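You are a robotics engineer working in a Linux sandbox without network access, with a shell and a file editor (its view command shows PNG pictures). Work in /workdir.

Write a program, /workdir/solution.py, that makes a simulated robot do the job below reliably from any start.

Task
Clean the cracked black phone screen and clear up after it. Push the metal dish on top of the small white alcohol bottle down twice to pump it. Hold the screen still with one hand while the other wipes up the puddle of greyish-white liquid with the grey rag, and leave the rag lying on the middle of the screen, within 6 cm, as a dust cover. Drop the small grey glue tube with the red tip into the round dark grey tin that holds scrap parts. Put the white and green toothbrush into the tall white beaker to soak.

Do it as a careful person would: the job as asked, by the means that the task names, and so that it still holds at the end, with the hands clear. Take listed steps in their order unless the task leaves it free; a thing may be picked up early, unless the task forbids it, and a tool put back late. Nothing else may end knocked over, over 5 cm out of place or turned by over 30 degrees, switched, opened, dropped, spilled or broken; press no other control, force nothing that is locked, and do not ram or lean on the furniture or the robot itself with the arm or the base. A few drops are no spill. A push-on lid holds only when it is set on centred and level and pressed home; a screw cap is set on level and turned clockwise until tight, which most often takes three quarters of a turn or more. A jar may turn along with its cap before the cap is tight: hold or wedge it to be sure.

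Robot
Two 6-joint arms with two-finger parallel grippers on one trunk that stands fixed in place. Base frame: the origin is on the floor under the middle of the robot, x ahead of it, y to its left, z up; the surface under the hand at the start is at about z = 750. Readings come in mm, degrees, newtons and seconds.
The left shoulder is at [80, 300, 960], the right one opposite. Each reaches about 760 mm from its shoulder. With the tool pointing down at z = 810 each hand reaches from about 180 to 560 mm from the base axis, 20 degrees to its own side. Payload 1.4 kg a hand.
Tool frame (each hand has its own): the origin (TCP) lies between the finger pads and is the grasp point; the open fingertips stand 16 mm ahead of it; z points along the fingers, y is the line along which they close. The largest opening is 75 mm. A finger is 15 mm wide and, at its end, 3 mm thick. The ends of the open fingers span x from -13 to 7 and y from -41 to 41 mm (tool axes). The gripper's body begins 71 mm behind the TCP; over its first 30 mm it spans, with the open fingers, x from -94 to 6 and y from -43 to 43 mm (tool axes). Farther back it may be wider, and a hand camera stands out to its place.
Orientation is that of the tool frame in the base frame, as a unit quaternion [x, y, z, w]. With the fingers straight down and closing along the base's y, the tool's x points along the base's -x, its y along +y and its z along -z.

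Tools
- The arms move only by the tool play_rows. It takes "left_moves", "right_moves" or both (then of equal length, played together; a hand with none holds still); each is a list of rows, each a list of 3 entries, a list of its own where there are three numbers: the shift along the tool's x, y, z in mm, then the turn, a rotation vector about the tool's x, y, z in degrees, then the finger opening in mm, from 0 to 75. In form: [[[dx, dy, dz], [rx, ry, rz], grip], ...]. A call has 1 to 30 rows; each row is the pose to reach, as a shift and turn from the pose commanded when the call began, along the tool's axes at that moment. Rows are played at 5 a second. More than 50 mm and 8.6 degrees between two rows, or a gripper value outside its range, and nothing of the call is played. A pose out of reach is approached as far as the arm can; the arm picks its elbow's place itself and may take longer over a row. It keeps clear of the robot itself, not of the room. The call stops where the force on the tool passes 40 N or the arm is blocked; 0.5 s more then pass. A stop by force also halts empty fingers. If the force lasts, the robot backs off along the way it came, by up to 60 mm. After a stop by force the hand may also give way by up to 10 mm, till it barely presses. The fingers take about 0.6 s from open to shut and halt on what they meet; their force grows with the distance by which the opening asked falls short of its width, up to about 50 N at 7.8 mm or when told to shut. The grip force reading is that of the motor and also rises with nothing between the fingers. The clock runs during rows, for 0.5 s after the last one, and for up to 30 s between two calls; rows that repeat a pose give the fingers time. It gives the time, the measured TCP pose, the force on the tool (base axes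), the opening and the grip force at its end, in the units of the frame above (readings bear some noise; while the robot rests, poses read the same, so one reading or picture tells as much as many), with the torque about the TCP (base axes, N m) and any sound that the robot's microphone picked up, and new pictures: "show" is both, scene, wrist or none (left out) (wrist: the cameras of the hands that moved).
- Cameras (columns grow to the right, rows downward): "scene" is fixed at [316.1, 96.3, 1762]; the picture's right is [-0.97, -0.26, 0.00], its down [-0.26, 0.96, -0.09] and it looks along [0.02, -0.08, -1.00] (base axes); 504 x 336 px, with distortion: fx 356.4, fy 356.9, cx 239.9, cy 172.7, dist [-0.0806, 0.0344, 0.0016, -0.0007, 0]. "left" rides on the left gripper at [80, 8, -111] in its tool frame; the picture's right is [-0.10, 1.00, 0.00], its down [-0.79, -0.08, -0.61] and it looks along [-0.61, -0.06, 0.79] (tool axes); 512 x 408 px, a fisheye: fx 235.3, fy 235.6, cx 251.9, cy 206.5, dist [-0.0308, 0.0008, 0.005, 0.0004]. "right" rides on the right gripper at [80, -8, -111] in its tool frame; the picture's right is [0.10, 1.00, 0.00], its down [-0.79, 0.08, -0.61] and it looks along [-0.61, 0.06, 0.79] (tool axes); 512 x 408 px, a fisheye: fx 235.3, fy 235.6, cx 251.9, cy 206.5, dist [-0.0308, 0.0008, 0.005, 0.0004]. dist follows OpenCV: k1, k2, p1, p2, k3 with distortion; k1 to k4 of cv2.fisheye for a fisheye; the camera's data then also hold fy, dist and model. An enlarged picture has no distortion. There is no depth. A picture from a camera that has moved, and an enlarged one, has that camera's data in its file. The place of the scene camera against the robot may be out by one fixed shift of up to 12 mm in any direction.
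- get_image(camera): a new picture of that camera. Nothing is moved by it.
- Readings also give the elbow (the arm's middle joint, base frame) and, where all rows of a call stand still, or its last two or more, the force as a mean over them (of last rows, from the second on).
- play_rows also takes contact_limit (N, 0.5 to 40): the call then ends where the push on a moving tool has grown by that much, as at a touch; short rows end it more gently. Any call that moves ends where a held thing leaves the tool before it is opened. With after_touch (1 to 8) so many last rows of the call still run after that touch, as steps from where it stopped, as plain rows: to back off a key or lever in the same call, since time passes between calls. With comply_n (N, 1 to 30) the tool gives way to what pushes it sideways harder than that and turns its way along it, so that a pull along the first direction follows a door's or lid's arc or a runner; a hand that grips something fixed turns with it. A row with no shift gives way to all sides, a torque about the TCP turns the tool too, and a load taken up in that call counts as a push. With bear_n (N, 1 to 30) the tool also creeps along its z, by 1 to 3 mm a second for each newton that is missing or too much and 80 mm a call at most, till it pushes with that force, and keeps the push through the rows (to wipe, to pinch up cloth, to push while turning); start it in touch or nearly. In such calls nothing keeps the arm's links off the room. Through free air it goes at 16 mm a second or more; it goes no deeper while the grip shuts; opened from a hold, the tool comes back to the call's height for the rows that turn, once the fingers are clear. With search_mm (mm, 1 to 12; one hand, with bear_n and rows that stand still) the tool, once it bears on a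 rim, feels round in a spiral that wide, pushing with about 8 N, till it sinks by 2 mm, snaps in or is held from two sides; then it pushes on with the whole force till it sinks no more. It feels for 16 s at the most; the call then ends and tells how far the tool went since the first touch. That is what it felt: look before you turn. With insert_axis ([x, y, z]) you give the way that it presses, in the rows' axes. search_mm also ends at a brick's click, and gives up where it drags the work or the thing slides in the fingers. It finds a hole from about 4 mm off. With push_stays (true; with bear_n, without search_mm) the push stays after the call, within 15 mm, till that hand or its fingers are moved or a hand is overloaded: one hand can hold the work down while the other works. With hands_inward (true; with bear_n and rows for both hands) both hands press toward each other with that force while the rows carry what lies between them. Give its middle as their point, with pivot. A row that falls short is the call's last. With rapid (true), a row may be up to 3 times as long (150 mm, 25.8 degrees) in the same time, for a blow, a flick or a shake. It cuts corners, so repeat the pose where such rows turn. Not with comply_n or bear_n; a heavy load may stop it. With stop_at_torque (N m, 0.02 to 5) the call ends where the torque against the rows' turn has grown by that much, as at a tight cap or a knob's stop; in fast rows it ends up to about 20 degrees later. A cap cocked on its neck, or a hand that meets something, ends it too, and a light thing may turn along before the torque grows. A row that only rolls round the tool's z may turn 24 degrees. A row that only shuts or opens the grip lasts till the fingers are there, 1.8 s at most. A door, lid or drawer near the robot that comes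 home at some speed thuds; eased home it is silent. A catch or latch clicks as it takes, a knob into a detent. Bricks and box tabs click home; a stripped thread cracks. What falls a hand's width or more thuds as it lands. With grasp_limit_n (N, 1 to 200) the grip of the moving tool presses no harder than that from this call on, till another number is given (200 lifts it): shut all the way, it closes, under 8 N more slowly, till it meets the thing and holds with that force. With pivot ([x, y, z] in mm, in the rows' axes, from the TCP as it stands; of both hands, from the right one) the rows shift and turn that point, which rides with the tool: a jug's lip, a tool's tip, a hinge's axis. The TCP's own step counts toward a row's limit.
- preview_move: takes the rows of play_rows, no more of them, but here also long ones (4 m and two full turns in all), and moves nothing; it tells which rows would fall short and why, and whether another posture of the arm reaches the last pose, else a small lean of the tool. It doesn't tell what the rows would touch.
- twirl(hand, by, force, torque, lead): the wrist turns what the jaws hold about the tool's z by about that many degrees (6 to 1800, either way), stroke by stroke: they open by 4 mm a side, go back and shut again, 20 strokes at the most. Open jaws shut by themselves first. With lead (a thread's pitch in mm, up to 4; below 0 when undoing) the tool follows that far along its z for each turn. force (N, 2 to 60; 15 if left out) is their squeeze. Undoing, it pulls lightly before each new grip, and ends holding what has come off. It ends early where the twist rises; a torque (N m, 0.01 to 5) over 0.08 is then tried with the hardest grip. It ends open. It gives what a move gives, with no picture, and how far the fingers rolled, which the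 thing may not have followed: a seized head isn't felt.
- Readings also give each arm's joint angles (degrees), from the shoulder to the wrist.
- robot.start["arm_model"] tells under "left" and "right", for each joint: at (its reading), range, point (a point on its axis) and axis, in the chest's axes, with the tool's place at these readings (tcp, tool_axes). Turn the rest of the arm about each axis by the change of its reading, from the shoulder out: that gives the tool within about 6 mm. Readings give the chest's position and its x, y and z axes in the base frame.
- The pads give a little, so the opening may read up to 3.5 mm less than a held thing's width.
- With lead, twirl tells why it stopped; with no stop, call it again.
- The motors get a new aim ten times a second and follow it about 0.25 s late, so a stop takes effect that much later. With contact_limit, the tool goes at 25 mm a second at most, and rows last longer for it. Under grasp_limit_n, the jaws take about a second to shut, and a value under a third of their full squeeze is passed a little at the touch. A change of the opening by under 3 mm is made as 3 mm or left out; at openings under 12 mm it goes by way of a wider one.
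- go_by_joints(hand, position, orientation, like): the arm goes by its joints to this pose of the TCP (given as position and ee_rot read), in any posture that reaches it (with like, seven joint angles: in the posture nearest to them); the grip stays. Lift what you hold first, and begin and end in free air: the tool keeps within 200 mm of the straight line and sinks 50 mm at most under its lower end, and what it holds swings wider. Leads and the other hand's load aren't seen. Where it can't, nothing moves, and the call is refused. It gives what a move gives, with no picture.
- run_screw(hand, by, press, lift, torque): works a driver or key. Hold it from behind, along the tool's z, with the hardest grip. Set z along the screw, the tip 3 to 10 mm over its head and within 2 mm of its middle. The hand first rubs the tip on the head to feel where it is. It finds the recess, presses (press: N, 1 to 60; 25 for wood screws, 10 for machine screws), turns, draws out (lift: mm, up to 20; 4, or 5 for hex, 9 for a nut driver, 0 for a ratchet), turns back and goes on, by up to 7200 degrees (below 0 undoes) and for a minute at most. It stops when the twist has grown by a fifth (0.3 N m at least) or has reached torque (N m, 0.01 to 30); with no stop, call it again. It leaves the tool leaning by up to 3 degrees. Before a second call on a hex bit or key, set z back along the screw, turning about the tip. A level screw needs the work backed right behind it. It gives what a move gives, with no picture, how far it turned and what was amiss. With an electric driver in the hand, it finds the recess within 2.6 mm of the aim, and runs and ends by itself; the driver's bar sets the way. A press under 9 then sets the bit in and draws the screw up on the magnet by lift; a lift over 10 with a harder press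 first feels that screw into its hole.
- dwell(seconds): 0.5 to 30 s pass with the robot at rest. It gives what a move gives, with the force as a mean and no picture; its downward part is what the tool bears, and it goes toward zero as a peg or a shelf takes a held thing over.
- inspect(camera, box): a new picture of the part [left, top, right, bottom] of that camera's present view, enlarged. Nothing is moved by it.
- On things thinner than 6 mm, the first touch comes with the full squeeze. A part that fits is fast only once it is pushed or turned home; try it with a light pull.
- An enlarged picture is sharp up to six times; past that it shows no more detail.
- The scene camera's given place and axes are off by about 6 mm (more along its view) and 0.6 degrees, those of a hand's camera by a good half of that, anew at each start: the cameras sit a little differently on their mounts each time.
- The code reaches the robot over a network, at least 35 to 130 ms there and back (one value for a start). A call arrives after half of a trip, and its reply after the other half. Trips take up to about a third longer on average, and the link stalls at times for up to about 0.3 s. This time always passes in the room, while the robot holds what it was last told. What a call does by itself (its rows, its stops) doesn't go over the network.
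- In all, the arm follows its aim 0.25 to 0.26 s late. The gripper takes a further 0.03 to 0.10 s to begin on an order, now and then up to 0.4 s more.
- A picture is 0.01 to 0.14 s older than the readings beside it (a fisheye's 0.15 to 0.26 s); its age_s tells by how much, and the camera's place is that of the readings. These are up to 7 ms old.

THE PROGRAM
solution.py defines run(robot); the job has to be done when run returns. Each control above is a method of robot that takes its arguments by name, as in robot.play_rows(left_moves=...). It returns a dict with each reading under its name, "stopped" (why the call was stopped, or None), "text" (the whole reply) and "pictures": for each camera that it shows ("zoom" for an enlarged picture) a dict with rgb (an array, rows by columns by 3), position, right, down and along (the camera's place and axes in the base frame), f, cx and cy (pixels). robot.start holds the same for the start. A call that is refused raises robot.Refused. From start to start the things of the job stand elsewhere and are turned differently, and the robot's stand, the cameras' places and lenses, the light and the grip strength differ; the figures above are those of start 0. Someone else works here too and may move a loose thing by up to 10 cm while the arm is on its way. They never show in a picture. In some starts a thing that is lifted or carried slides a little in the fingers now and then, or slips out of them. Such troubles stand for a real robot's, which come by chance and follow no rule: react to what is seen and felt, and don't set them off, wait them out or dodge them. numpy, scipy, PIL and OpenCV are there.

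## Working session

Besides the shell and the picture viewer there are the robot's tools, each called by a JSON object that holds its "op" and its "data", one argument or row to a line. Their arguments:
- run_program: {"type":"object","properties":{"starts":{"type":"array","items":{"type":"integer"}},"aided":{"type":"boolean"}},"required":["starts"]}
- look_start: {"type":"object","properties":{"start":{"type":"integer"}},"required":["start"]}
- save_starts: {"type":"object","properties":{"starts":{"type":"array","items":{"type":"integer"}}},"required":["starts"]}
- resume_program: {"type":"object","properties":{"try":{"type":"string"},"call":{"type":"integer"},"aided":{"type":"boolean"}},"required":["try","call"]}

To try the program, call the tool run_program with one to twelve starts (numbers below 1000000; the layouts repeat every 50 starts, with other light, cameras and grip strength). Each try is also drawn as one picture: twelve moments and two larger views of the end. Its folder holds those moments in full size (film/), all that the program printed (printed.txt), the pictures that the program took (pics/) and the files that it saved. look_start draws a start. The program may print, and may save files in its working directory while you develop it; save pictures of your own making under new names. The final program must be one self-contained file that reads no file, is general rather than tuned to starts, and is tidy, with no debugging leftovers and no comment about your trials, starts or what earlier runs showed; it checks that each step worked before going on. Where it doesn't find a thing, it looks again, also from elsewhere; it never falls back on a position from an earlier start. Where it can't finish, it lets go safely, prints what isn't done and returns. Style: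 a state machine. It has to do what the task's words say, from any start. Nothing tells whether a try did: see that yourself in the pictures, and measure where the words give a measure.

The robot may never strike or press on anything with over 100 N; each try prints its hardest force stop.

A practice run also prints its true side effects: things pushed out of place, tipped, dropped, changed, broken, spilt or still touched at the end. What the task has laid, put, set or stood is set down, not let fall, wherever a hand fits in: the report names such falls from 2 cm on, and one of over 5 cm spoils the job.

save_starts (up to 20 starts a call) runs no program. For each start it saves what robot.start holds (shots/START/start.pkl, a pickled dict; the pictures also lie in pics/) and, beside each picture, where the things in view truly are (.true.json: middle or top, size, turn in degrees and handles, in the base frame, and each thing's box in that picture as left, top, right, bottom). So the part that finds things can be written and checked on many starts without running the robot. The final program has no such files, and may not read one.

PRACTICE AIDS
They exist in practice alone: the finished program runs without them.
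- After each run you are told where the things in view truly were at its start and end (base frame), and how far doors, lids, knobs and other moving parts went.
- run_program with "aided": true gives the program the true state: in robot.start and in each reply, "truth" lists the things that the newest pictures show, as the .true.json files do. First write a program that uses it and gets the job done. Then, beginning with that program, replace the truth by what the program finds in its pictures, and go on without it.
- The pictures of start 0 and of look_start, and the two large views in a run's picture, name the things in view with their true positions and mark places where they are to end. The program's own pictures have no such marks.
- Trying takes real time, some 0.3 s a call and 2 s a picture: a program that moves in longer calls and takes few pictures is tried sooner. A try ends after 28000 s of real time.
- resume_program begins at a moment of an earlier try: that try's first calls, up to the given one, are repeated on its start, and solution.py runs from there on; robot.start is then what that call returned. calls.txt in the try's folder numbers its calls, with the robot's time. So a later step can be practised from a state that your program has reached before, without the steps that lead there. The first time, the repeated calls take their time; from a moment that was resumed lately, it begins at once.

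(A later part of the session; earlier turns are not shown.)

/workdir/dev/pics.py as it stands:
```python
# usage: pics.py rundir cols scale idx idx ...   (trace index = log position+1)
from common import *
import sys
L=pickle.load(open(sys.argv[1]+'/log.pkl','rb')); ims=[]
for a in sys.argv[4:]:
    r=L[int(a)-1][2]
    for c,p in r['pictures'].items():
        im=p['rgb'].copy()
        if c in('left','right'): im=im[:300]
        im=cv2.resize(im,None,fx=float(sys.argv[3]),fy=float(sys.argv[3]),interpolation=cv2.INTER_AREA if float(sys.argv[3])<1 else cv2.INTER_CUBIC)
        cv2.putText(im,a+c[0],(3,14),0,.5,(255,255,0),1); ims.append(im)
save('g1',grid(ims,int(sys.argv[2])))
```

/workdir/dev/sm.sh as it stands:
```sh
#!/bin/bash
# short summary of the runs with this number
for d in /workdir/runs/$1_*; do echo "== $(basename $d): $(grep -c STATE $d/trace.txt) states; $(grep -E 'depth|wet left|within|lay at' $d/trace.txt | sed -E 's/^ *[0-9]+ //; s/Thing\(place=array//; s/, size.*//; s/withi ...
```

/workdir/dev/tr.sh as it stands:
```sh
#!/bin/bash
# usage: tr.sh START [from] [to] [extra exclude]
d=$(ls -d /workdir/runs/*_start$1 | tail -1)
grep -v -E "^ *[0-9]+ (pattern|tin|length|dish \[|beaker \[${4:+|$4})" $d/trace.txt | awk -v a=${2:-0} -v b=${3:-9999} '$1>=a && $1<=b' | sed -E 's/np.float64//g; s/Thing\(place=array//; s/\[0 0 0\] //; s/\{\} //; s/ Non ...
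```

{"op": "run_program", "data": {
  "starts": [20,21,23,24,26,27,28,29]
}}

```text
start 20: the program ran to its end; ended at 457 s after 238 calls; force stops 0; side effects: none; picture: runs/020_start20/film.png
truly, at the start (base frame, mm): alcohol dish middle [675.0, 75.0, 843.0], slid to -0.0 (shut 0.0, open 7.0); grey cleaning rag middle [333.0, -149.0, 767.0], its own corners [[302.0, -135.0, 762.0], [317.0, -123.0, 756.0], [308.0, -134.0, 756.0], [310.0, -149.0, 755.0]], 30% lying open; cracked phone screen middle [347.0, -37.0, 754.0], turned -93.0 degrees; small glue tube middle [324.0, 152.0, 754.0], turned -139.0 degrees; scrap tin middle [400.0, 235.0, 768.0], turned -90.0 degrees; cleaning brush middle [458.0, -174.0, 761.0], turned 45.0 degrees; waste water beaker middle [565.0, 70.0, 811.0], turned -90.0 degrees; flux syringe middle [430.0, -267.0, 759.0], turned 26.0 degrees; cross precision screwdriver middle [437.0, -240.0, 759.0], turned 26.0 degrees; dead camera module middle [400.0, 252.0, 757.0], turned -90.0 degrees; tweezer leaf middle [389.0, -229.0, 757.0], turned to -0.0 degrees (shut 0.0, open 3.0); dead camera module middle [408.0, 235.0, 757.0], turned -70.0 degrees; flux brush middle [452.0, -244.0, 756.0], turned 26.0 degrees; black tweezers middle [387.0, -232.0, 754.0], turned -132.0 degrees; heat switch middle [350.0, -425.0, 811.0], turned to -9.0 degrees (shut -9.0, open 9.0); dead camera module middle [400.0, 218.0, 757.0], turned -50.0 degrees
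truly, at the end (base frame, mm): alcohol dish middle [675.0, 75.0, 843.0], slid to -0.0 (shut 0.0, open 7.0); grey cleaning rag middle [345.0, -33.0, 770.0], its own corners [[306.0, -21.0, 768.0], [325.0, -6.0, 758.0], [324.0, -32.0, 757.0], [329.0, -43.0, 762.0]], 32% lying open; cracked phone screen middle [347.0, -40.0, 754.0], turned -93.0 degrees; small glue tube middle [398.0, 229.0, 761.0], turned 167.0 degrees; scrap tin middle [400.0, 235.0, 768.0], turned -90.0 degrees; cleaning brush middle [569.0, 73.0, 819.0], turned -148.0 degrees; waste water beaker middle [565.0, 70.0, 811.0], turned -90.0 degrees; microscope head middle [467.0, 520.0, 961.0], slid to 30.0 (shut 0.0, open 30.0); heat switch middle [350.0, -425.0, 811.0], turned to -9.0 degrees (shut -9.0, open 9.0); focus knob middle [522.0, 488.0, 962.0], turned to 269.8 degrees (shut 0.0, open 270.0); vacuum switch middle [350.0, -455.0, 811.0], turned to -9.0 degrees (shut -9.0, open 9.0); dead camera module middle [400.0, 252.0, 757.0], turned -90.0 degrees; tweezer leaf middle [389.0, -229.0, 757.0], turned to -0.0 degrees (shut 0.0, open 3.0); flux syringe middle [430.0, -267.0, 759.0], turned 26.0 degrees; cross precision screwdriver middle [437.0, -240.0, 759.0], turned 26.0 degrees; dead camera module middle [408.0, 235.0, 757.0], turned -70.0 degrees
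truly, parts that move: alcohol dish slides from 0 (shut) to 7 (open) mm: -0 at the start, -0 to 7 on the way, -0 at the end; tweezer leaf turns from 0 (shut) to 3 (open) degrees: -0 at the start, -0 to -0 on the way, -0 at the end; heat switch turns from -9 (shut) to 9 (open) degrees: -9 at the start, -9 to -9 on the way, -9 at the end; vacuum switch turns from -9 (shut) to 9 (open) degrees: -9 at the start, -9 to -9 on the way, -9 at the end; microscope head slides from 0 (shut) to 30 (open) mm: 30 at the start, 30 to 30 on the way, 30 at the end; focus knob turns from 0 (shut) to 270 (open) degrees: 269.8 at the start, 269.8 to 269.8 on the way, 269.8 at the end; flip phone lid turns from 0 (shut) to 160 (open) degrees: -0 at the start, -0 to -0 on the way, -0 at the end
The job is done.

start 21: the program ran to its end; ended at 336 s after 220 calls; force stops 0; side effects: none; picture: runs/020_start21/film.png
truly, at the start (base frame, mm): alcohol dish middle [675.0, 75.0, 843.0], slid to -0.0 (shut 0.0, open 7.0); grey cleaning rag middle [333.0, -149.0, 767.0], its own corners [[302.0, -135.0, 762.0], [317.0, -123.0, 756.0], [308.0, -134.0, 756.0], [310.0, -149.0, 755.0]], 30% lying open; cracked phone screen middle [347.0, -37.0, 754.0], turned -93.0 degrees; small glue tube middle [331.0, 234.0, 754.0], turned 100.0 degrees; scrap tin middle [400.0, 235.0, 768.0], turned -90.0 degrees; cleaning brush middle [458.0, -174.0, 761.0], turned 45.0 degrees; waste water beaker middle [565.0, 70.0, 811.0], turned -90.0 degrees; flux syringe middle [430.0, -267.0, 759.0], turned 26.0 degrees; dead camera module middle [400.0, 252.0, 757.0], turned -90.0 degrees; cross precision screwdriver middle [437.0, -240.0, 759.0], turned 26.0 degrees; dead camera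 module middle [408.0, 235.0, 757.0], turned -70.0 degrees; tweezer leaf middle [389.0, -229.0, 757.0], turned to -0.0 degrees (shut 0.0, open 3.0); flux brush middle [452.0, -244.0, 756.0], turned 26.0 degrees; dead camera module middle [400.0, 218.0, 757.0], turned -50.0 degrees; heat switch middle [350.0, -425.0, 811.0], turned to -9.0 degrees (shut -9.0, open 9.0); black tweezers middle [387.0, -232.0, 754.0], turned -132.0 degrees
truly, at the end (base frame, mm): alcohol dish middle [675.0, 75.0, 843.0], slid to -0.0 (shut 0.0, open 7.0); grey cleaning rag middle [351.0, -42.0, 771.0], its own corners [[313.0, -30.0, 770.0], [331.0, -18.0, 757.0], [331.0, -32.0, 762.0], [339.0, -31.0, 758.0]], 30% lying open; cracked phone screen middle [349.0, -41.0, 754.0], turned -94.0 degrees; small glue tube middle [360.0, 223.0, 754.0], turned 116.0 degrees; scrap tin middle [400.0, 235.0, 768.0], turned -90.0 degrees; cleaning brush middle [502.0, -24.0, 762.0], turned -76.0 degrees; waste water beaker middle [565.0, 70.0, 811.0], turned -90.0 degrees; microscope head middle [467.0, 520.0, 961.0], slid to 30.0 (shut 0.0, open 30.0); heat switch middle [350.0, -425.0, 811.0], turned to -9.0 degrees (shut -9.0, open 9.0); focus knob middle [522.0, 488.0, 962.0], turned to 269.8 degrees (shut 0.0, open 270.0); vacuum switch middle [350.0, -455.0, 811.0], turned to -9.0 degrees (shut -9.0, open 9.0); dead camera module middle [400.0, 252.0, 757.0], turned -90.0 degrees; tweezer leaf middle [389.0, -229.0, 757.0], turned to -0.0 degrees (shut 0.0, open 3.0); flux syringe middle [430.0, -267.0, 759.0], turned 26.0 degrees; dead camera module middle [408.0, 235.0, 757.0], turned -70.0 degrees; cross precision screwdriver middle [437.0, -240.0, 759.0], turned 26.0 degrees
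truly, parts that move: alcohol dish slides from 0 (shut) to 7 (open) mm: -0 at the start, -0 to 7 on the way, -0 at the end; tweezer leaf turns from 0 (shut) to 3 (open) degrees: -0 at the start, -0 to -0 on the way, -0 at the end; heat switch turns from -9 (shut) to 9 (open) degrees: -9 at the start, -9 to -9 on the way, -9 at the end; vacuum switch turns from -9 (shut) to 9 (open) degrees: -9 at the start, -9 to -9 on the way, -9 at the end; microscope head slides from 0 (shut) to 30 (open) mm: 30 at the start, 30 to 30 on the way, 30 at the end; focus knob turns from 0 (shut) to 270 (open) degrees: 269.8 at the start, 269.8 to 269.8 on the way, 269.8 at the end; flip phone lid turns from 0 (shut) to 160 (open) degrees: -0 at the start, -0 to -0 on the way, -0 at the end
Not done: drop the glue tube into the tin (the left hand has no room at the tube).
Not done: put the toothbrush into the beaker (the right hand has no room at the brush).

start 23: the program ran to its end; ended at 406 s after 199 calls; force stops 0; side effects: none; picture: runs/020_start23/film.png
truly, at the start (base frame, mm): alcohol dish middle [675.0, 25.0, 843.0], slid to -0.0 (shut 0.0, open 7.0); grey cleaning rag middle [333.0, -199.0, 767.0], its own corners [[302.0, -185.0, 762.0], [317.0, -173.0, 756.0], [308.0, -184.0, 756.0], [310.0, -199.0, 755.0]], 30% lying open; cracked phone screen middle [347.0, -87.0, 754.0], turned -93.0 degrees; small glue tube middle [342.0, 101.0, 754.0], turned 17.0 degrees; scrap tin middle [400.0, 185.0, 768.0], turned -90.0 degrees; cleaning brush middle [458.0, -224.0, 761.0], turned 45.0 degrees; waste water beaker middle [565.0, 20.0, 811.0], turned -90.0 degrees; cross precision screwdriver middle [437.0, -290.0, 759.0], turned 26.0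 degrees; tweezer leaf middle [389.0, -279.0, 757.0], turned to -0.0 degrees (shut 0.0, open 3.0); flux syringe middle [430.0, -317.0, 759.0], turned 26.0 degrees; black tweezers middle [387.0, -282.0, 754.0], turned -132.0 degrees; flux brush middle [452.0, -294.0, 756.0], turned 26.0 degrees; steel probe middle [448.0, -274.0, 755.0], turned 18.0 degrees; nylon pry stick middle [452.0, -260.0, 754.0], turned 26.0 degrees; dead camera module middle [400.0, 202.0, 757.0], turned -90.0 degrees; dead camera module middle [408.0, 185.0, 757.0], turned -70.0 degrees
truly, at the end (base frame, mm): alcohol dish middle [676.0, 24.0, 843.0], slid to -0.0 (shut 0.0, open 7.0); grey cleaning rag middle [345.0, -88.0, 769.0], its own corners [[316.0, -68.0, 763.0], [334.0, -60.0, 757.0], [324.0, -78.0, 757.0], [323.0, -89.0, 759.0]], 29% lying open; cracked phone screen middle [349.0, -89.0, 754.0], turned -93.0 degrees; small glue tube middle [400.0, 180.0, 762.0], turned -49.0 degrees; scrap tin middle [400.0, 185.0, 768.0], turned -90.0 degrees; cleaning brush middle [569.0, 23.0, 819.0], turned -142.0 degrees; waste water beaker middle [565.0, 20.0, 811.0], turned -90.0 degrees; microscope head middle [467.0, 470.0, 961.0], slid to 30.0 (shut 0.0, open 30.0); focus knob middle [522.0, 438.0, 962.0], turned to 269.8 degrees (shut 0.0, open 270.0); heat switch middle [350.0, -475.0, 811.0], turned to -9.0 degrees (shut -9.0, open 9.0); vacuum switch middle [350.0, -505.0, 811.0], turned to -9.0 degrees (shut -9.0, open 9.0); tweezer leaf middle [389.0, -279.0, 757.0], turned to -0.0 degrees (shut 0.0, open 3.0); cross precision screwdriver middle [437.0, -290.0, 759.0], turned 26.0 degrees; flux syringe middle [430.0, -317.0, 759.0], turned 26.0 degrees; black tweezers middle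 [387.0, -282.0, 754.0], turned -132.0 degrees; dead camera module middle [400.0, 202.0, 757.0], turned -90.0 degrees
truly, parts that move: alcohol dish slides from 0 (shut) to 7 (open) mm: -0 at the start, -0 to 7 on the way, -0 at the end; tweezer leaf turns from 0 (shut) to 3 (open) degrees: -0 at the start, -0 to -0 on the way, -0 at the end; heat switch turns from -9 (shut) to 9 (open) degrees: -9 at the start, -9 to -9 on the way, -9 at the end; microscope head slides from 0 (shut) to 30 (open) mm: 30 at the start, 30 to 30 on the way, 30 at the end; focus knob turns from 0 (shut) to 270 (open) degrees: 269.8 at the start, 269.8 to 269.8 on the way, 269.8 at the end; vacuum switch turns from -9 (shut) to 9 (open) degrees: -9 at the start, -9 to -9 on the way, -9 at the end; flip phone lid turns from 0 (shut) to 160 (open) degrees: -0 at the start, -0 to -0 on the way, -0 at the end
The job is done.

start 24: the program ran to its end; ended at 328 s after 182 calls; force stops 0; side effects: none; picture: runs/020_start24/film.png
truly, at the start (base frame, mm): alcohol dish middle [675.0, 25.0, 843.0], slid to -0.0 (shut 0.0, open 7.0); grey cleaning rag middle [333.0, -199.0, 767.0], its own corners [[302.0, -185.0, 762.0], [317.0, -173.0, 756.0], [308.0, -184.0, 756.0], [310.0, -199.0, 755.0]], 30% lying open; cracked phone screen middle [347.0, -87.0, 754.0], turned -93.0 degrees; small glue tube middle [353.0, 125.0, 754.0], turned 178.0 degrees; scrap tin middle [400.0, 185.0, 768.0], turned -90.0 degrees; cleaning brush middle [458.0, -224.0, 761.0], turned 45.0 degrees; waste water beaker middle [565.0, 20.0, 811.0], turned -90.0 degrees; cross precision screwdriver middle [437.0, -290.0, 759.0], turned 26.0 degrees; tweezer leaf middle [389.0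, -279.0, 757.0], turned to -0.0 degrees (shut 0.0, open 3.0); flux syringe middle [430.0, -317.0, 759.0], turned 26.0 degrees; black tweezers middle [387.0, -282.0, 754.0], turned -132.0 degrees; flux brush middle [452.0, -294.0, 756.0], turned 26.0 degrees; steel probe middle [448.0, -274.0, 755.0], turned 18.0 degrees; nylon pry stick middle [452.0, -260.0, 754.0], turned 26.0 degrees; dead camera module middle [400.0, 202.0, 757.0], turned -90.0 degrees; dead camera module middle [408.0, 185.0, 757.0], turned -70.0 degrees
truly, at the end (base frame, mm): alcohol dish middle [675.0, 25.0, 843.0], slid to -0.0 (shut 0.0, open 7.0); grey cleaning rag middle [347.0, -91.0, 771.0], its own corners [[318.0, -78.0, 779.0], [339.0, -64.0, 771.0], [326.0, -68.0, 764.0], [323.0, -79.0, 760.0]], 27% lying open; cracked phone screen middle [348.0, -88.0, 754.0], turned -93.0 degrees; small glue tube middle [397.0, 177.0, 762.0], turned 160.0 degrees; scrap tin middle [400.0, 185.0, 768.0], turned -90.0 degrees; cleaning brush middle [571.0, 20.0, 819.0], turned -146.0 degrees; waste water beaker middle [565.0, 20.0, 811.0], turned -90.0 degrees; microscope head middle [467.0, 470.0, 961.0], slid to 30.0 (shut 0.0, open 30.0); focus knob middle [522.0, 438.0, 962.0], turned to 269.8 degrees (shut 0.0, open 270.0); heat switch middle [350.0, -475.0, 811.0], turned to -9.0 degrees (shut -9.0, open 9.0); vacuum switch middle [350.0, -505.0, 811.0], turned to -9.0 degrees (shut -9.0, open 9.0); tweezer leaf middle [388.0, -279.0, 757.0], turned to -0.0 degrees (shut 0.0, open 3.0); cross precision screwdriver middle [437.0, -290.0, 759.0], turned 26.0 degrees; black tweezers middle [386.0, -282.0, 754.0], turned -131.0 degrees; flux syringe middle [430.0, -317.0, 759.0], turned 26.0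 degrees; flux brush middle [452.0, -294.0, 756.0], turned 26.0 degrees
truly, parts that move: alcohol dish slides from 0 (shut) to 7 (open) mm: -0 at the start, -0 to 7 on the way, -0 at the end; tweezer leaf turns from 0 (shut) to 3 (open) degrees: -0 at the start, -0 to -0 on the way, -0 at the end; heat switch turns from -9 (shut) to 9 (open) degrees: -9 at the start, -9 to -9 on the way, -9 at the end; microscope head slides from 0 (shut) to 30 (open) mm: 30 at the start, 30 to 30 on the way, 30 at the end; focus knob turns from 0 (shut) to 270 (open) degrees: 269.8 at the start, 269.8 to 269.8 on the way, 269.8 at the end; vacuum switch turns from -9 (shut) to 9 (open) degrees: -9 at the start, -9 to -9 on the way, -9 at the end; flip phone lid turns from 0 (shut) to 160 (open) degrees: -0 at the start, -0 to -0 on the way, -0 at the end
The job is done.

start 26: the program ran to its end; ended at 345 s after 201 calls; force stops 0; side effects: none; picture: runs/020_start26/film.png
truly, at the start (base frame, mm): alcohol dish middle [675.0, 75.0, 843.0], slid to -0.0 (shut 0.0, open 7.0); grey cleaning rag middle [333.0, -149.0, 767.0], its own corners [[302.0, -135.0, 762.0], [317.0, -123.0, 756.0], [308.0, -134.0, 756.0], [310.0, -149.0, 755.0]], 30% lying open; cracked phone screen middle [347.0, -37.0, 754.0], turned -93.0 degrees; small glue tube middle [380.0, 168.0, 754.0], turned 176.0 degrees; scrap tin middle [400.0, 235.0, 768.0], turned -90.0 degrees; cleaning brush middle [458.0, -174.0, 761.0], turned 45.0 degrees; waste water beaker middle [565.0, 70.0, 811.0], turned -90.0 degrees; flux syringe middle [430.0, -267.0, 759.0], turned 26.0 degrees; cross precision screwdriver middle [437.0, -240.0, 759.0], turned 26.0 degrees; dead camera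 module middle [400.0, 252.0, 757.0], turned -90.0 degrees; tweezer leaf middle [389.0, -229.0, 757.0], turned to -0.0 degrees (shut 0.0, open 3.0); flux brush middle [452.0, -244.0, 756.0], turned 26.0 degrees; dead camera module middle [408.0, 235.0, 757.0], turned -70.0 degrees; black tweezers middle [387.0, -232.0, 754.0], turned -132.0 degrees; heat switch middle [350.0, -425.0, 811.0], turned to -9.0 degrees (shut -9.0, open 9.0); steel probe middle [448.0, -224.0, 755.0], turned 18.0 degrees
truly, at the end (base frame, mm): alcohol dish middle [675.0, 75.0, 843.0], slid to -0.0 (shut 0.0, open 7.0); grey cleaning rag middle [347.0, -40.0, 773.0], its own corners [[326.0, -14.0, 769.0], [355.0, -14.0, 759.0], [333.0, -17.0, 759.0], [327.0, -43.0, 764.0]], 28% lying open; cracked phone screen middle [351.0, -40.0, 754.0], turned -94.0 degrees; small glue tube middle [399.0, 235.0, 762.0], turned 157.0 degrees; scrap tin middle [400.0, 235.0, 768.0], turned -90.0 degrees; cleaning brush middle [569.0, 74.0, 819.0], turned -142.0 degrees; waste water beaker middle [565.0, 70.0, 811.0], turned -90.0 degrees; microscope head middle [467.0, 520.0, 961.0], slid to 30.0 (shut 0.0, open 30.0); heat switch middle [350.0, -425.0, 811.0], turned to -9.0 degrees (shut -9.0, open 9.0); focus knob middle [522.0, 488.0, 962.0], turned to 269.8 degrees (shut 0.0, open 270.0); vacuum switch middle [350.0, -455.0, 811.0], turned to -9.0 degrees (shut -9.0, open 9.0); dead camera module middle [400.0, 252.0, 757.0], turned -90.0 degrees; tweezer leaf middle [390.0, -229.0, 757.0], turned to -0.0 degrees (shut 0.0, open 3.0); flux syringe middle [430.0, -267.0, 759.0], turned 26.0 degrees; cross precision screwdriver middle [437.0, -240.0, 759.0], turned 26.0 degrees; dead camera module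 middle [408.0, 235.0, 757.0], turned -70.0 degrees
truly, parts that move: alcohol dish slides from 0 (shut) to 7 (open) mm: -0 at the start, -0 to 7 on the way, -0 at the end; tweezer leaf turns from 0 (shut) to 3 (open) degrees: -0 at the start, -0 to -0 on the way, -0 at the end; heat switch turns from -9 (shut) to 9 (open) degrees: -9 at the start, -9 to -9 on the way, -9 at the end; vacuum switch turns from -9 (shut) to 9 (open) degrees: -9 at the start, -9 to -9 on the way, -9 at the end; microscope head slides from 0 (shut) to 30 (open) mm: 30 at the start, 30 to 30 on the way, 30 at the end; focus knob turns from 0 (shut) to 270 (open) degrees: 269.8 at the start, 269.8 to 269.8 on the way, 269.8 at the end; flip phone lid turns from 0 (shut) to 160 (open) degrees: -0 at the start, -0 to -0 on the way, -0 at the end
The job is done.

start 27: the program ran to its end; ended at 278 s after 150 calls; force stops 0; side effects: none; picture: runs/020_start27/film.png
truly, at the start (base frame, mm): alcohol dish middle [625.0, 125.0, 843.0], slid to -0.0 (shut 0.0, open 7.0); grey cleaning rag middle [283.0, -99.0, 767.0], its own corners [[252.0, -85.0, 762.0], [267.0, -73.0, 756.0], [258.0, -84.0, 756.0], [260.0, -99.0, 755.0]], 30% lying open; cracked phone screen middle [297.0, 13.0, 754.0], turned -93.0 degrees; small glue tube middle [280.0, 249.0, 754.0], turned -90.0 degrees; scrap tin middle [350.0, 285.0, 768.0], turned -90.0 degrees; cleaning brush middle [408.0, -124.0, 761.0], turned 45.0 degrees; waste water beaker middle [515.0, 120.0, 811.0], turned -90.0 degrees; dead camera module middle [358.0, 285.0, 757.0], turned -70.0 degrees; dead camera module middle [350.0, 302.0, 757.0], turned -90.0 degrees; dead camera module middle [350.0,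 268.0, 757.0], turned -50.0 degrees; heat switch middle [300.0, -375.0, 811.0], turned to -9.0 degrees (shut -9.0, open 9.0); flux syringe middle [380.0, -217.0, 759.0], turned 26.0 degrees; star precision screwdriver middle [500.0, -295.0, 755.0], turned -6.0 degrees; flip phone lid middle [496.0, 282.0, 764.0], turned to -0.0 degrees (shut 0.0, open 160.0); double wipe sachet middle [438.0, 231.0, 751.0], turned -74.0 degrees; flat precision screwdriver middle [505.0, -322.0, 755.0], turned 3.0 degrees
truly, at the end (base frame, mm): alcohol dish middle [627.0, 124.0, 843.0], slid to -0.0 (shut 0.0, open 7.0); grey cleaning rag middle [293.0, 7.0, 772.0], its own corners [[263.0, 18.0, 781.0], [280.0, 34.0, 771.0], [270.0, 22.0, 764.0], [268.0, 19.0, 757.0]], 27% lying open; cracked phone screen middle [298.0, 11.0, 754.0], turned -93.0 degrees; small glue tube middle [346.0, 279.0, 761.0], turned -5.0 degrees; scrap tin middle [350.0, 285.0, 768.0], turned -90.0 degrees; cleaning brush middle [520.0, 122.0, 819.0], turned -145.0 degrees; waste water beaker middle [515.0, 120.0, 811.0], turned -90.0 degrees; heat switch middle [300.0, -375.0, 811.0], turned to -9.0 degrees (shut -9.0, open 9.0); vacuum switch middle [300.0, -405.0, 811.0], turned to -9.0 degrees (shut -9.0, open 9.0); microscope head middle [417.0, 570.0, 961.0], slid to 30.0 (shut 0.0, open 30.0); focus knob middle [472.0, 538.0, 962.0], turned to 269.8 degrees (shut 0.0, open 270.0); heated screen separator middle [362.0, -455.0, 790.0], turned -90.0 degrees; temperature dial middle [299.0, -525.0, 818.0], turned to -0.0 degrees (shut 0.0, open 270.0); dead camera module middle [350.0, 302.0, 757.0], turned -90.0 degrees; dead camera module middle [358.0, 285.0, 757.0], turned -70.0 degrees; dead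 camera module middle [350.0, 268.0, 757.0], turned -50.0 degrees
truly, parts that move: alcohol dish slides from 0 (shut) to 7 (open) mm: -0 at the start, -0 to 7 on the way, -0 at the end; heat switch turns from -9 (shut) to 9 (open) degrees: -9 at the start, -9 to -9 on the way, -9 at the end; flip phone lid turns from 0 (shut) to 160 (open) degrees: -0 at the start, -0 to -0 on the way, -0 at the end; vacuum switch turns from -9 (shut) to 9 (open) degrees: -9 at the start, -9 to -9 on the way, -9 at the end; microscope head slides from 0 (shut) to 30 (open) mm: 30 at the start, 30 to 30 on the way, 30 at the end; focus knob turns from 0 (shut) to 270 (open) degrees: 269.8 at the start, 269.8 to 269.8 on the way, 269.8 at the end; temperature dial turns from 0 (shut) to 270 (open) degrees: -0 at the start, -0 to -0 on the way, -0 at the end; tweezer leaf turns from 0 (shut) to 3 (open) degrees: -0 at the start, -0 to -0 on the way, -0 at the end
The job is done.

start 28: the program ran to its end; ended at 282 s after 152 calls; force stops 0; side effects: none; picture: runs/020_start28/film.png
truly, at the start (base frame, mm): alcohol dish middle [625.0, 75.0, 843.0], slid to -0.0 (shut 0.0, open 7.0); grey cleaning rag middle [283.0, -149.0, 767.0], its own corners [[252.0, -135.0, 762.0], [267.0, -123.0, 756.0], [258.0, -134.0, 756.0], [260.0, -149.0, 755.0]], 30% lying open; cracked phone screen middle [297.0, -37.0, 754.0], turned -93.0 degrees; small glue tube middle [290.0, 184.0, 754.0], turned 94.0 degrees; scrap tin middle [350.0, 235.0, 768.0], turned -90.0 degrees; cleaning brush middle [408.0, -174.0, 761.0], turned 45.0 degrees; waste water beaker middle [515.0, 70.0, 811.0], turned -90.0 degrees; flux syringe middle [380.0, -267.0, 759.0], turned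 26.0 degrees; cross precision screwdriver middle [387.0, -240.0, 759.0], turned 26.0 degrees; flux brush middle [402.0, -244.0, 756.0], turned 26.0 degrees; dead camera module middle [350.0, 252.0, 757.0], turned -90.0 degrees; steel probe middle [398.0, -224.0, 755.0], turned 18.0 degrees; dead camera module middle [358.0, 235.0, 757.0], turned -70.0 degrees; tweezer leaf middle [339.0, -229.0, 757.0], turned to -0.0 degrees (shut 0.0, open 3.0); star precision screwdriver middle [500.0, -345.0, 755.0], turned -6.0 degrees; nylon pry stick middle [402.0, -210.0, 754.0], turned 26.0 degrees
truly, at the end (base frame, mm): alcohol dish middle [636.0, 69.0, 843.0], slid to -0.0 (shut 0.0, open 7.0); grey cleaning rag middle [296.0, -60.0, 762.0], its own corners [[276.0, -108.0, 759.0], [272.0, -94.0, 763.0], [270.0, -20.0, 762.0], [270.0, -31.0, 758.0]], 54% lying open; cracked phone screen middle [298.0, -39.0, 754.0], turned -93.0 degrees; small glue tube middle [346.0, 229.0, 760.0], turned 161.0 degrees; scrap tin middle [350.0, 235.0, 768.0], turned -90.0 degrees; cleaning brush middle [519.0, 73.0, 819.0], turned -141.0 degrees; waste water beaker middle [515.0, 70.0, 811.0], turned -90.0 degrees; microscope head middle [417.0, 520.0, 961.0], slid to 30.0 (shut 0.0, open 30.0); focus knob middle [472.0, 488.0, 962.0], turned to 269.8 degrees (shut 0.0, open 270.0); heat switch middle [300.0, -425.0, 811.0], turned to -9.0 degrees (shut -9.0, open 9.0); vacuum switch middle [300.0, -455.0, 811.0], turned to -9.0 degrees (shut -9.0, open 9.0); dead camera module middle [350.0, 252.0, 757.0], turned -90.0 degrees; flux syringe middle [380.0, -267.0, 759.0], turned 26.0 degrees; cross precision screwdriver middle [387.0, -240.0, 759.0], turned 26.0 degrees; tweezer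 leaf middle [339.0, -229.0, 757.0], turned to -0.0 degrees (shut 0.0, open 3.0); dead camera module middle [358.0, 235.0, 757.0], turned -70.0 degrees
truly, parts that move: alcohol dish slides from 0 (shut) to 7 (open) mm: -0 at the start, -0 to 7 on the way, -0 at the end; tweezer leaf turns from 0 (shut) to 3 (open) degrees: -0 at the start, -0 to -0 on the way, -0 at the end; microscope head slides from 0 (shut) to 30 (open) mm: 30 at the start, 30 to 30 on the way, 30 at the end; focus knob turns from 0 (shut) to 270 (open) degrees: 269.8 at the start, 269.8 to 269.8 on the way, 269.8 at the end; heat switch turns from -9 (shut) to 9 (open) degrees: -9 at the start, -9 to -9 on the way, -9 at the end; vacuum switch turns from -9 (shut) to 9 (open) degrees: -9 at the start, -9 to -9 on the way, -9 at the end; flip phone lid turns from 0 (shut) to 160 (open) degrees: -0 at the start, -0 to -0 on the way, -0 at the end
The job is done.

start 29: the program ran to its end; ended at 362 s after 190 calls; force stops 0; side effects: none; picture: runs/020_start29/film.png
truly, at the start (base frame, mm): alcohol dish middle [625.0, 25.0, 843.0], slid to -0.0 (shut 0.0, open 7.0); grey cleaning rag middle [283.0, -199.0, 767.0], its own corners [[252.0, -185.0, 762.0], [267.0, -173.0, 756.0], [258.0, -184.0, 756.0], [260.0, -199.0, 755.0]], 30% lying open; cracked phone screen middle [297.0, -87.0, 754.0], turned -93.0 degrees; small glue tube middle [259.0, 172.0, 754.0], turned -79.0 degrees; scrap tin middle [350.0, 185.0, 768.0], turned -90.0 degrees; cleaning brush middle [408.0, -224.0, 761.0], turned 45.0 degrees; waste water beaker middle [515.0, 20.0, 811.0], turned -90.0 degrees; flux syringe middle [380.0, -317.0, 759.0], turned 26.0 degrees; flux brush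 middle [402.0, -294.0, 756.0], turned 26.0 degrees; cross precision screwdriver middle [387.0, -290.0, 759.0], turned 26.0 degrees; steel probe middle [398.0, -274.0, 755.0], turned 18.0 degrees; nylon pry stick middle [402.0, -260.0, 754.0], turned 26.0 degrees; tweezer leaf middle [339.0, -279.0, 757.0], turned to -0.0 degrees (shut 0.0, open 3.0); black tweezers middle [337.0, -282.0, 754.0], turned -132.0 degrees; dead camera module middle [350.0, 202.0, 757.0], turned -90.0 degrees; phone circuit board middle [475.0, -224.0, 754.0], turned -92.0 degrees
truly, at the end (base frame, mm): alcohol dish middle [633.0, 20.0, 843.0], slid to -0.0 (shut 0.0, open 7.0); grey cleaning rag middle [301.0, -113.0, 763.0], its own corners [[280.0, -159.0, 759.0], [277.0, -146.0, 763.0], [275.0, -75.0, 767.0], [276.0, -83.0, 759.0]], 53% lying open; cracked phone screen middle [298.0, -90.0, 754.0], turned -93.0 degrees; small glue tube middle [259.0, 172.0, 754.0], turned -79.0 degrees; scrap tin middle [350.0, 185.0, 768.0], turned -90.0 degrees; cleaning brush middle [519.0, 24.0, 819.0], turned -143.0 degrees; waste water beaker middle [515.0, 20.0, 811.0], turned -90.0 degrees; microscope head middle [417.0, 470.0, 961.0], slid to 30.0 (shut 0.0, open 30.0); focus knob middle [472.0, 438.0, 962.0], turned to 269.8 degrees (shut 0.0, open 270.0); heat switch middle [300.0, -475.0, 811.0], turned to -9.0 degrees (shut -9.0, open 9.0); vacuum switch middle [300.0, -505.0, 811.0], turned to -9.0 degrees (shut -9.0, open 9.0); flux syringe middle [380.0, -317.0, 759.0], turned 26.0 degrees; tweezer leaf middle [339.0, -279.0, 757.0], turned to -0.0 degrees (shut 0.0, open 3.0); cross precision screwdriver middle [387.0, -290.0, 759.0], turned 26.0 degrees; black tweezers middle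 [336.0, -282.0, 754.0], turned -131.0 degrees; flux brush middle [402.0, -294.0, 756.0], turned 26.0 degrees
truly, parts that move: alcohol dish slides from 0 (shut) to 7 (open) mm: -0 at the start, -0 to 7 on the way, -0 at the end; tweezer leaf turns from 0 (shut) to 3 (open) degrees: -0 at the start, -0 to -0 on the way, -0 at the end; microscope head slides from 0 (shut) to 30 (open) mm: 30 at the start, 30 to 30 on the way, 30 at the end; focus knob turns from 0 (shut) to 270 (open) degrees: 269.8 at the start, 269.8 to 269.8 on the way, 269.8 at the end; heat switch turns from -9 (shut) to 9 (open) degrees: -9 at the start, -9 to -9 on the way, -9 at the end; vacuum switch turns from -9 (shut) to 9 (open) degrees: -9 at the start, -9 to -9 on the way, -9 at the end; flip phone lid turns from 0 (shut) to 160 (open) degrees: -0 at the start, -0 to -0 on the way, -0 at the end
Not done: drop the glue tube into the tin (the left hand is empty).
```

```bash
cd /workdir/dev; ./sm.sh 020
```

```text
== 020_start20: 43 states; depth 11 1;depth 10 2;wet left 0;red 0;red 56;green 0;lay at ([ 322.1, -234.2, 762. ]), yaw=264) 1822;green 0;lay at ([418. , -73.2, 762. ]), yaw=276) 1556;green 293;green 291;red 51;
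 46 TROUBLE injected slip
115 TROUBLE injected slip
181 TROUBLE injected slip
== 020_start21: 52 states; depth 10 2;depth 9 2;wet left 0;red 0;red 0;red 0;green 0;lay at ([ 330.2, -234.5, 762. ]), yaw=270) 1997;green 0;green 0;green 0;
 36 TROUBLE injected slip
110 TROUBLE injected slip
127 TROUBLE the left hand has no room at the tube
141 TROUBLE the left hand has no room at the tube
155 TROUBLE the left hand has no room at the tube
192 TROUBLE injected slip
200 TROUBLE the right hand has no room at the brush
207 TROUBLE the right hand has no room at the brush
214 TROUBLE the right hand has no room at the brush
== 020_start23: 38 states; depth 11 2;depth 11 3;wet left 0;red 26;green 0;lay at ([ 324. , -261.7, 762. ]), yaw=270) 2191;green 0;lay at ([ 329.3, -257.6, 762. ]), yaw=258) 1640;green 359;green 363;red 52;
 32 TROUBLE injected slip
141 TROUBLE injected slip
== 020_start24: 31 states; depth 12 3;depth 12 2;wet left 0;red 0;red 55;green 0;lay at ([ 316.2, -282.7, 762. ]), yaw=264) 1863;green 266;red 60;green 263;
 90 TROUBLE injected slip
== 020_start26: 32 states; depth 11 1;depth 10 2;wet left 0;red 74;green 0;lay at ([ 330.7, -246.2, 762. ]), yaw=270) 1762;green 417;green 416;red 87;
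 51 TROUBLE injected slip
== 020_start27: 27 states; depth 11 7;depth 11 6;wet left 0;red 31;green 0;lay at ([ 277.6, -182.8, 762. ]), yaw=270) 1863;green 299;green 302;red 57;
== 020_start28: 27 states; depth 7 3;depth 7 1;wet left 0;red 49;green 0;lay at ([ 282.2, -237.8, 762. ]), yaw=270) 2300;green 259;green 259;red 52;
== 020_start29: 35 states; depth 11 3;depth 11 6;wet left 0;red 0;red 0;red 0;green 0;lay at ([ 273.7, -271.1, 762. ]), yaw=264) 1532;green 374;green 375;
 79 TROUBLE the left hand is empty
 99 TROUBLE the left hand is empty
119 TROUBLE the left hand is empty
139 TROUBLE the left hand is empty
```

```bash
cd /workdir/dev; ./tr.sh 29 2 8 'learn|travel' | grep -E "spot (tube|tin|screen)"; ./tr.sh 29 69 100 'travel' | cut -c1-200; python3 pics.py /workdir/runs/020_start29 2 1.4 73 75
```

```text
 8 spot screen ([292.1, -77.4, 755.]), yaw=(86.9))
 8 spot screen ([290.8, -76.4, 755.]), yaw=(86.8))
 8 spot tin ([344., 195., 785.]), yaw=0.0)
 8 spot tube ([253.2, 182.7, 754.]), yaw=(100.6))
 69 play left 4 tips [294. -12.6 757.3] miss [-0.6 -1.4 2.1] F [2.1 -1.1 2.1] w 0.00 t148.50
 70 play left 7 tips [293.6 -9.9 810.3] miss [-0.4 2.4 -2.1] F [0.1 0.1 -3.9] w 0.00 t150.60
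 70 spot rag ([293.7, -105.4, 768.]), yaw=(93.2))
 70 STATE tick_off
 70 STATE choose
 70 STATE take_tube
 70 best 16.00 (array([-8., -0., -0.]), 30, array([39.6, 22. , 134.8, 22.9, 88.3, -33.9]))
 71 play left 25 tips [251.7 176.9 826.1] miss [-3. 1.9 1.] F [2.4 -1.4 -0.3] w 30.00 t156.30
 72 learn left [251.7 176.7 842.1] sd [2. 2.1 1.7 0.4 0.5 0.3] -> [0.9 2.1 -0.5 0.1 0.2 -0.1] [0.6 0.9 1.3 0.4 0.3 0.2]
 72 spot tube ([253.5, 183.8, 754.]), yaw=(100.2))
 72 spot tin ([345., 197., 785.]), yaw=0.0)
 73 play left 6 tips [253.4 178.6 779.4] miss [-1.6 2.5 -0.7] F [0.1 -0.1 1.3] w 30.00 t158.70
 74 learn left [253.4 178.5 795.4] sd [1.2 1.3 1.4 0.4 0.3 0.3] -> [-0.5 0.3 -0.1 0. 0. 0.] [0.5 0.7 1.3 0.4 0.3 0.2]
 74 spot tube ([253.5, 183.7, 754.]), yaw=(100.0))
 74 spot tin ([345., 197., 785.]), yaw=0.0)
 75 play left 5 tips [252.6 179.1 761.1] miss [-2.2 3.1 -1.] F [-1.9 0.9 3.1] w 30.00 t160.80
 76 play left 3 tips [254.4 175. 762.1] miss [-0.3 -0.7 0.1] F [-0.8 -0.1 -1.6] w 30.00 t162.00
 77 play left 6 tips [253. 177.1 751.9] miss [-1.8 1.2 3.8] F [-2.2 0.9 7.7] w 29.80 t163.90
 78 play left 6 {'grasp_limit_n': 15} tips [254.8 177.3 751.7] miss [1.7 0.2 -0.2] F [-1. -1. 8.4] w 23.00 t170.50
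 79 play left 9 tips [255.1 176.6 793.1] miss [0.3 -0.6 -3.5] F [0.4 0. -3.2] w 0.00 t172.90
 79 TROUBLE the left hand is empty
 79 STATE recover
 80 play left 6 tips [254.7 177.1 838.3] miss [-0.3 0.5 0.2] F [-0.8 0.1 -2.] w 0.00 t174.80
 81 play left 26 tips [308.3 323.4 1068.7] miss [-1.1 -1.5 1.8] F [0.1 -0.7 -1.9] w 0.00 t180.60
 81 STATE choose
 81 STATE take_tube
 86 spot tin ([344., 195., 785.]), yaw=0.0)
 86 within red 0.00
 91 spot beaker ([510., 30., 866.]), yaw=0.0)
 91 spot tube ([253.2, 182.8, 754.]), yaw=(100.3))
 91 best 16.00 (array([-8., -0., -0.]), 30, array([40. , 21.8, 134.8, 22.8, 88.3, -33.7]))
 92 play left 26 tips [256.5 172.8 825.5] miss [2. -2. 0.6] F [-0.5 1.3 0.4] w 30.00 t188.80
 93 learn left [256.5 172.9 841.5] sd [1.2 1.3 1.6 0.4 0.3 0.3] -> [0.4 0.1 0.1 0. -0. -0.] [0.5 0.8 1.2 0.3 0.2 0.2]
 93 spot tube ([253.4, 184.1, 754.]), yaw=(100.3))
 93 spot tin ([345., 197., 785.]), yaw=0.0)
 94 play left 6 tips [255.2 175. 779.6] miss [0.3 -1.2 -0.4] F [-0.2 0.2 2.9] w 30.00 t191.30
 95 learn left [255.1 175. 795.6] sd [1.2 1.3 1.4 0.4 0.3 0.3] -> [-0.6 -0.1 -0.1 0.1 0.1 0.] [0.5 0.8 1.2 0.4 0.2 0.2]
 95 spot tube ([253.4, 184. , 754.]), yaw=(100.1))
 95 spot tin ([345., 197., 785.]), yaw=0.0)
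 96 play left 5 tips [255. 175.7 761.7] miss [0.3 -0.4 -0.2] F [-0.4 -0.4 1.7] w 30.00 t193.30
 97 play left 6 tips [253.6 177.4 751.6] miss [-1.2 1.2 3.6] F [-3.5 0.5 8.3] w 29.80 t195.20
 98 play left 6 {'grasp_limit_n': 15} tips [255.3 177.5 751.7] miss [1.6 0.1 0.1] F [-1.8 -1. 8.7] w 23.90 t201.80
 99 play left 8 tips [255.8 176.7 793.2] miss [0.7 -0.8 -3.5] F [-0.1 -0.3 -2.8] w 0.00 t204.10
 99 TROUBLE the left hand is empty
 99 STATE recover
100 play left 6 tips [255.6 176.8 838.5] miss [-0.2 0.1 0.4] F [-0.1 -0.3 -3.6] w 0.00 t205.90Traceback (most recent call last):
  File "/workdir/dev/pics.py", line 12, in <module>
    save('g1',grid(ims,int(sys.argv[2])))
              ~~~~^^^^^^^^^^^^^^^^^^^^^^
  File "/workdir/dev/common.py", line 12, in grid
    h=max(i.shape[0] for i in ims); w=max(i.shape[1] for i in ims)
ValueError: max() iterable argument is empty
```

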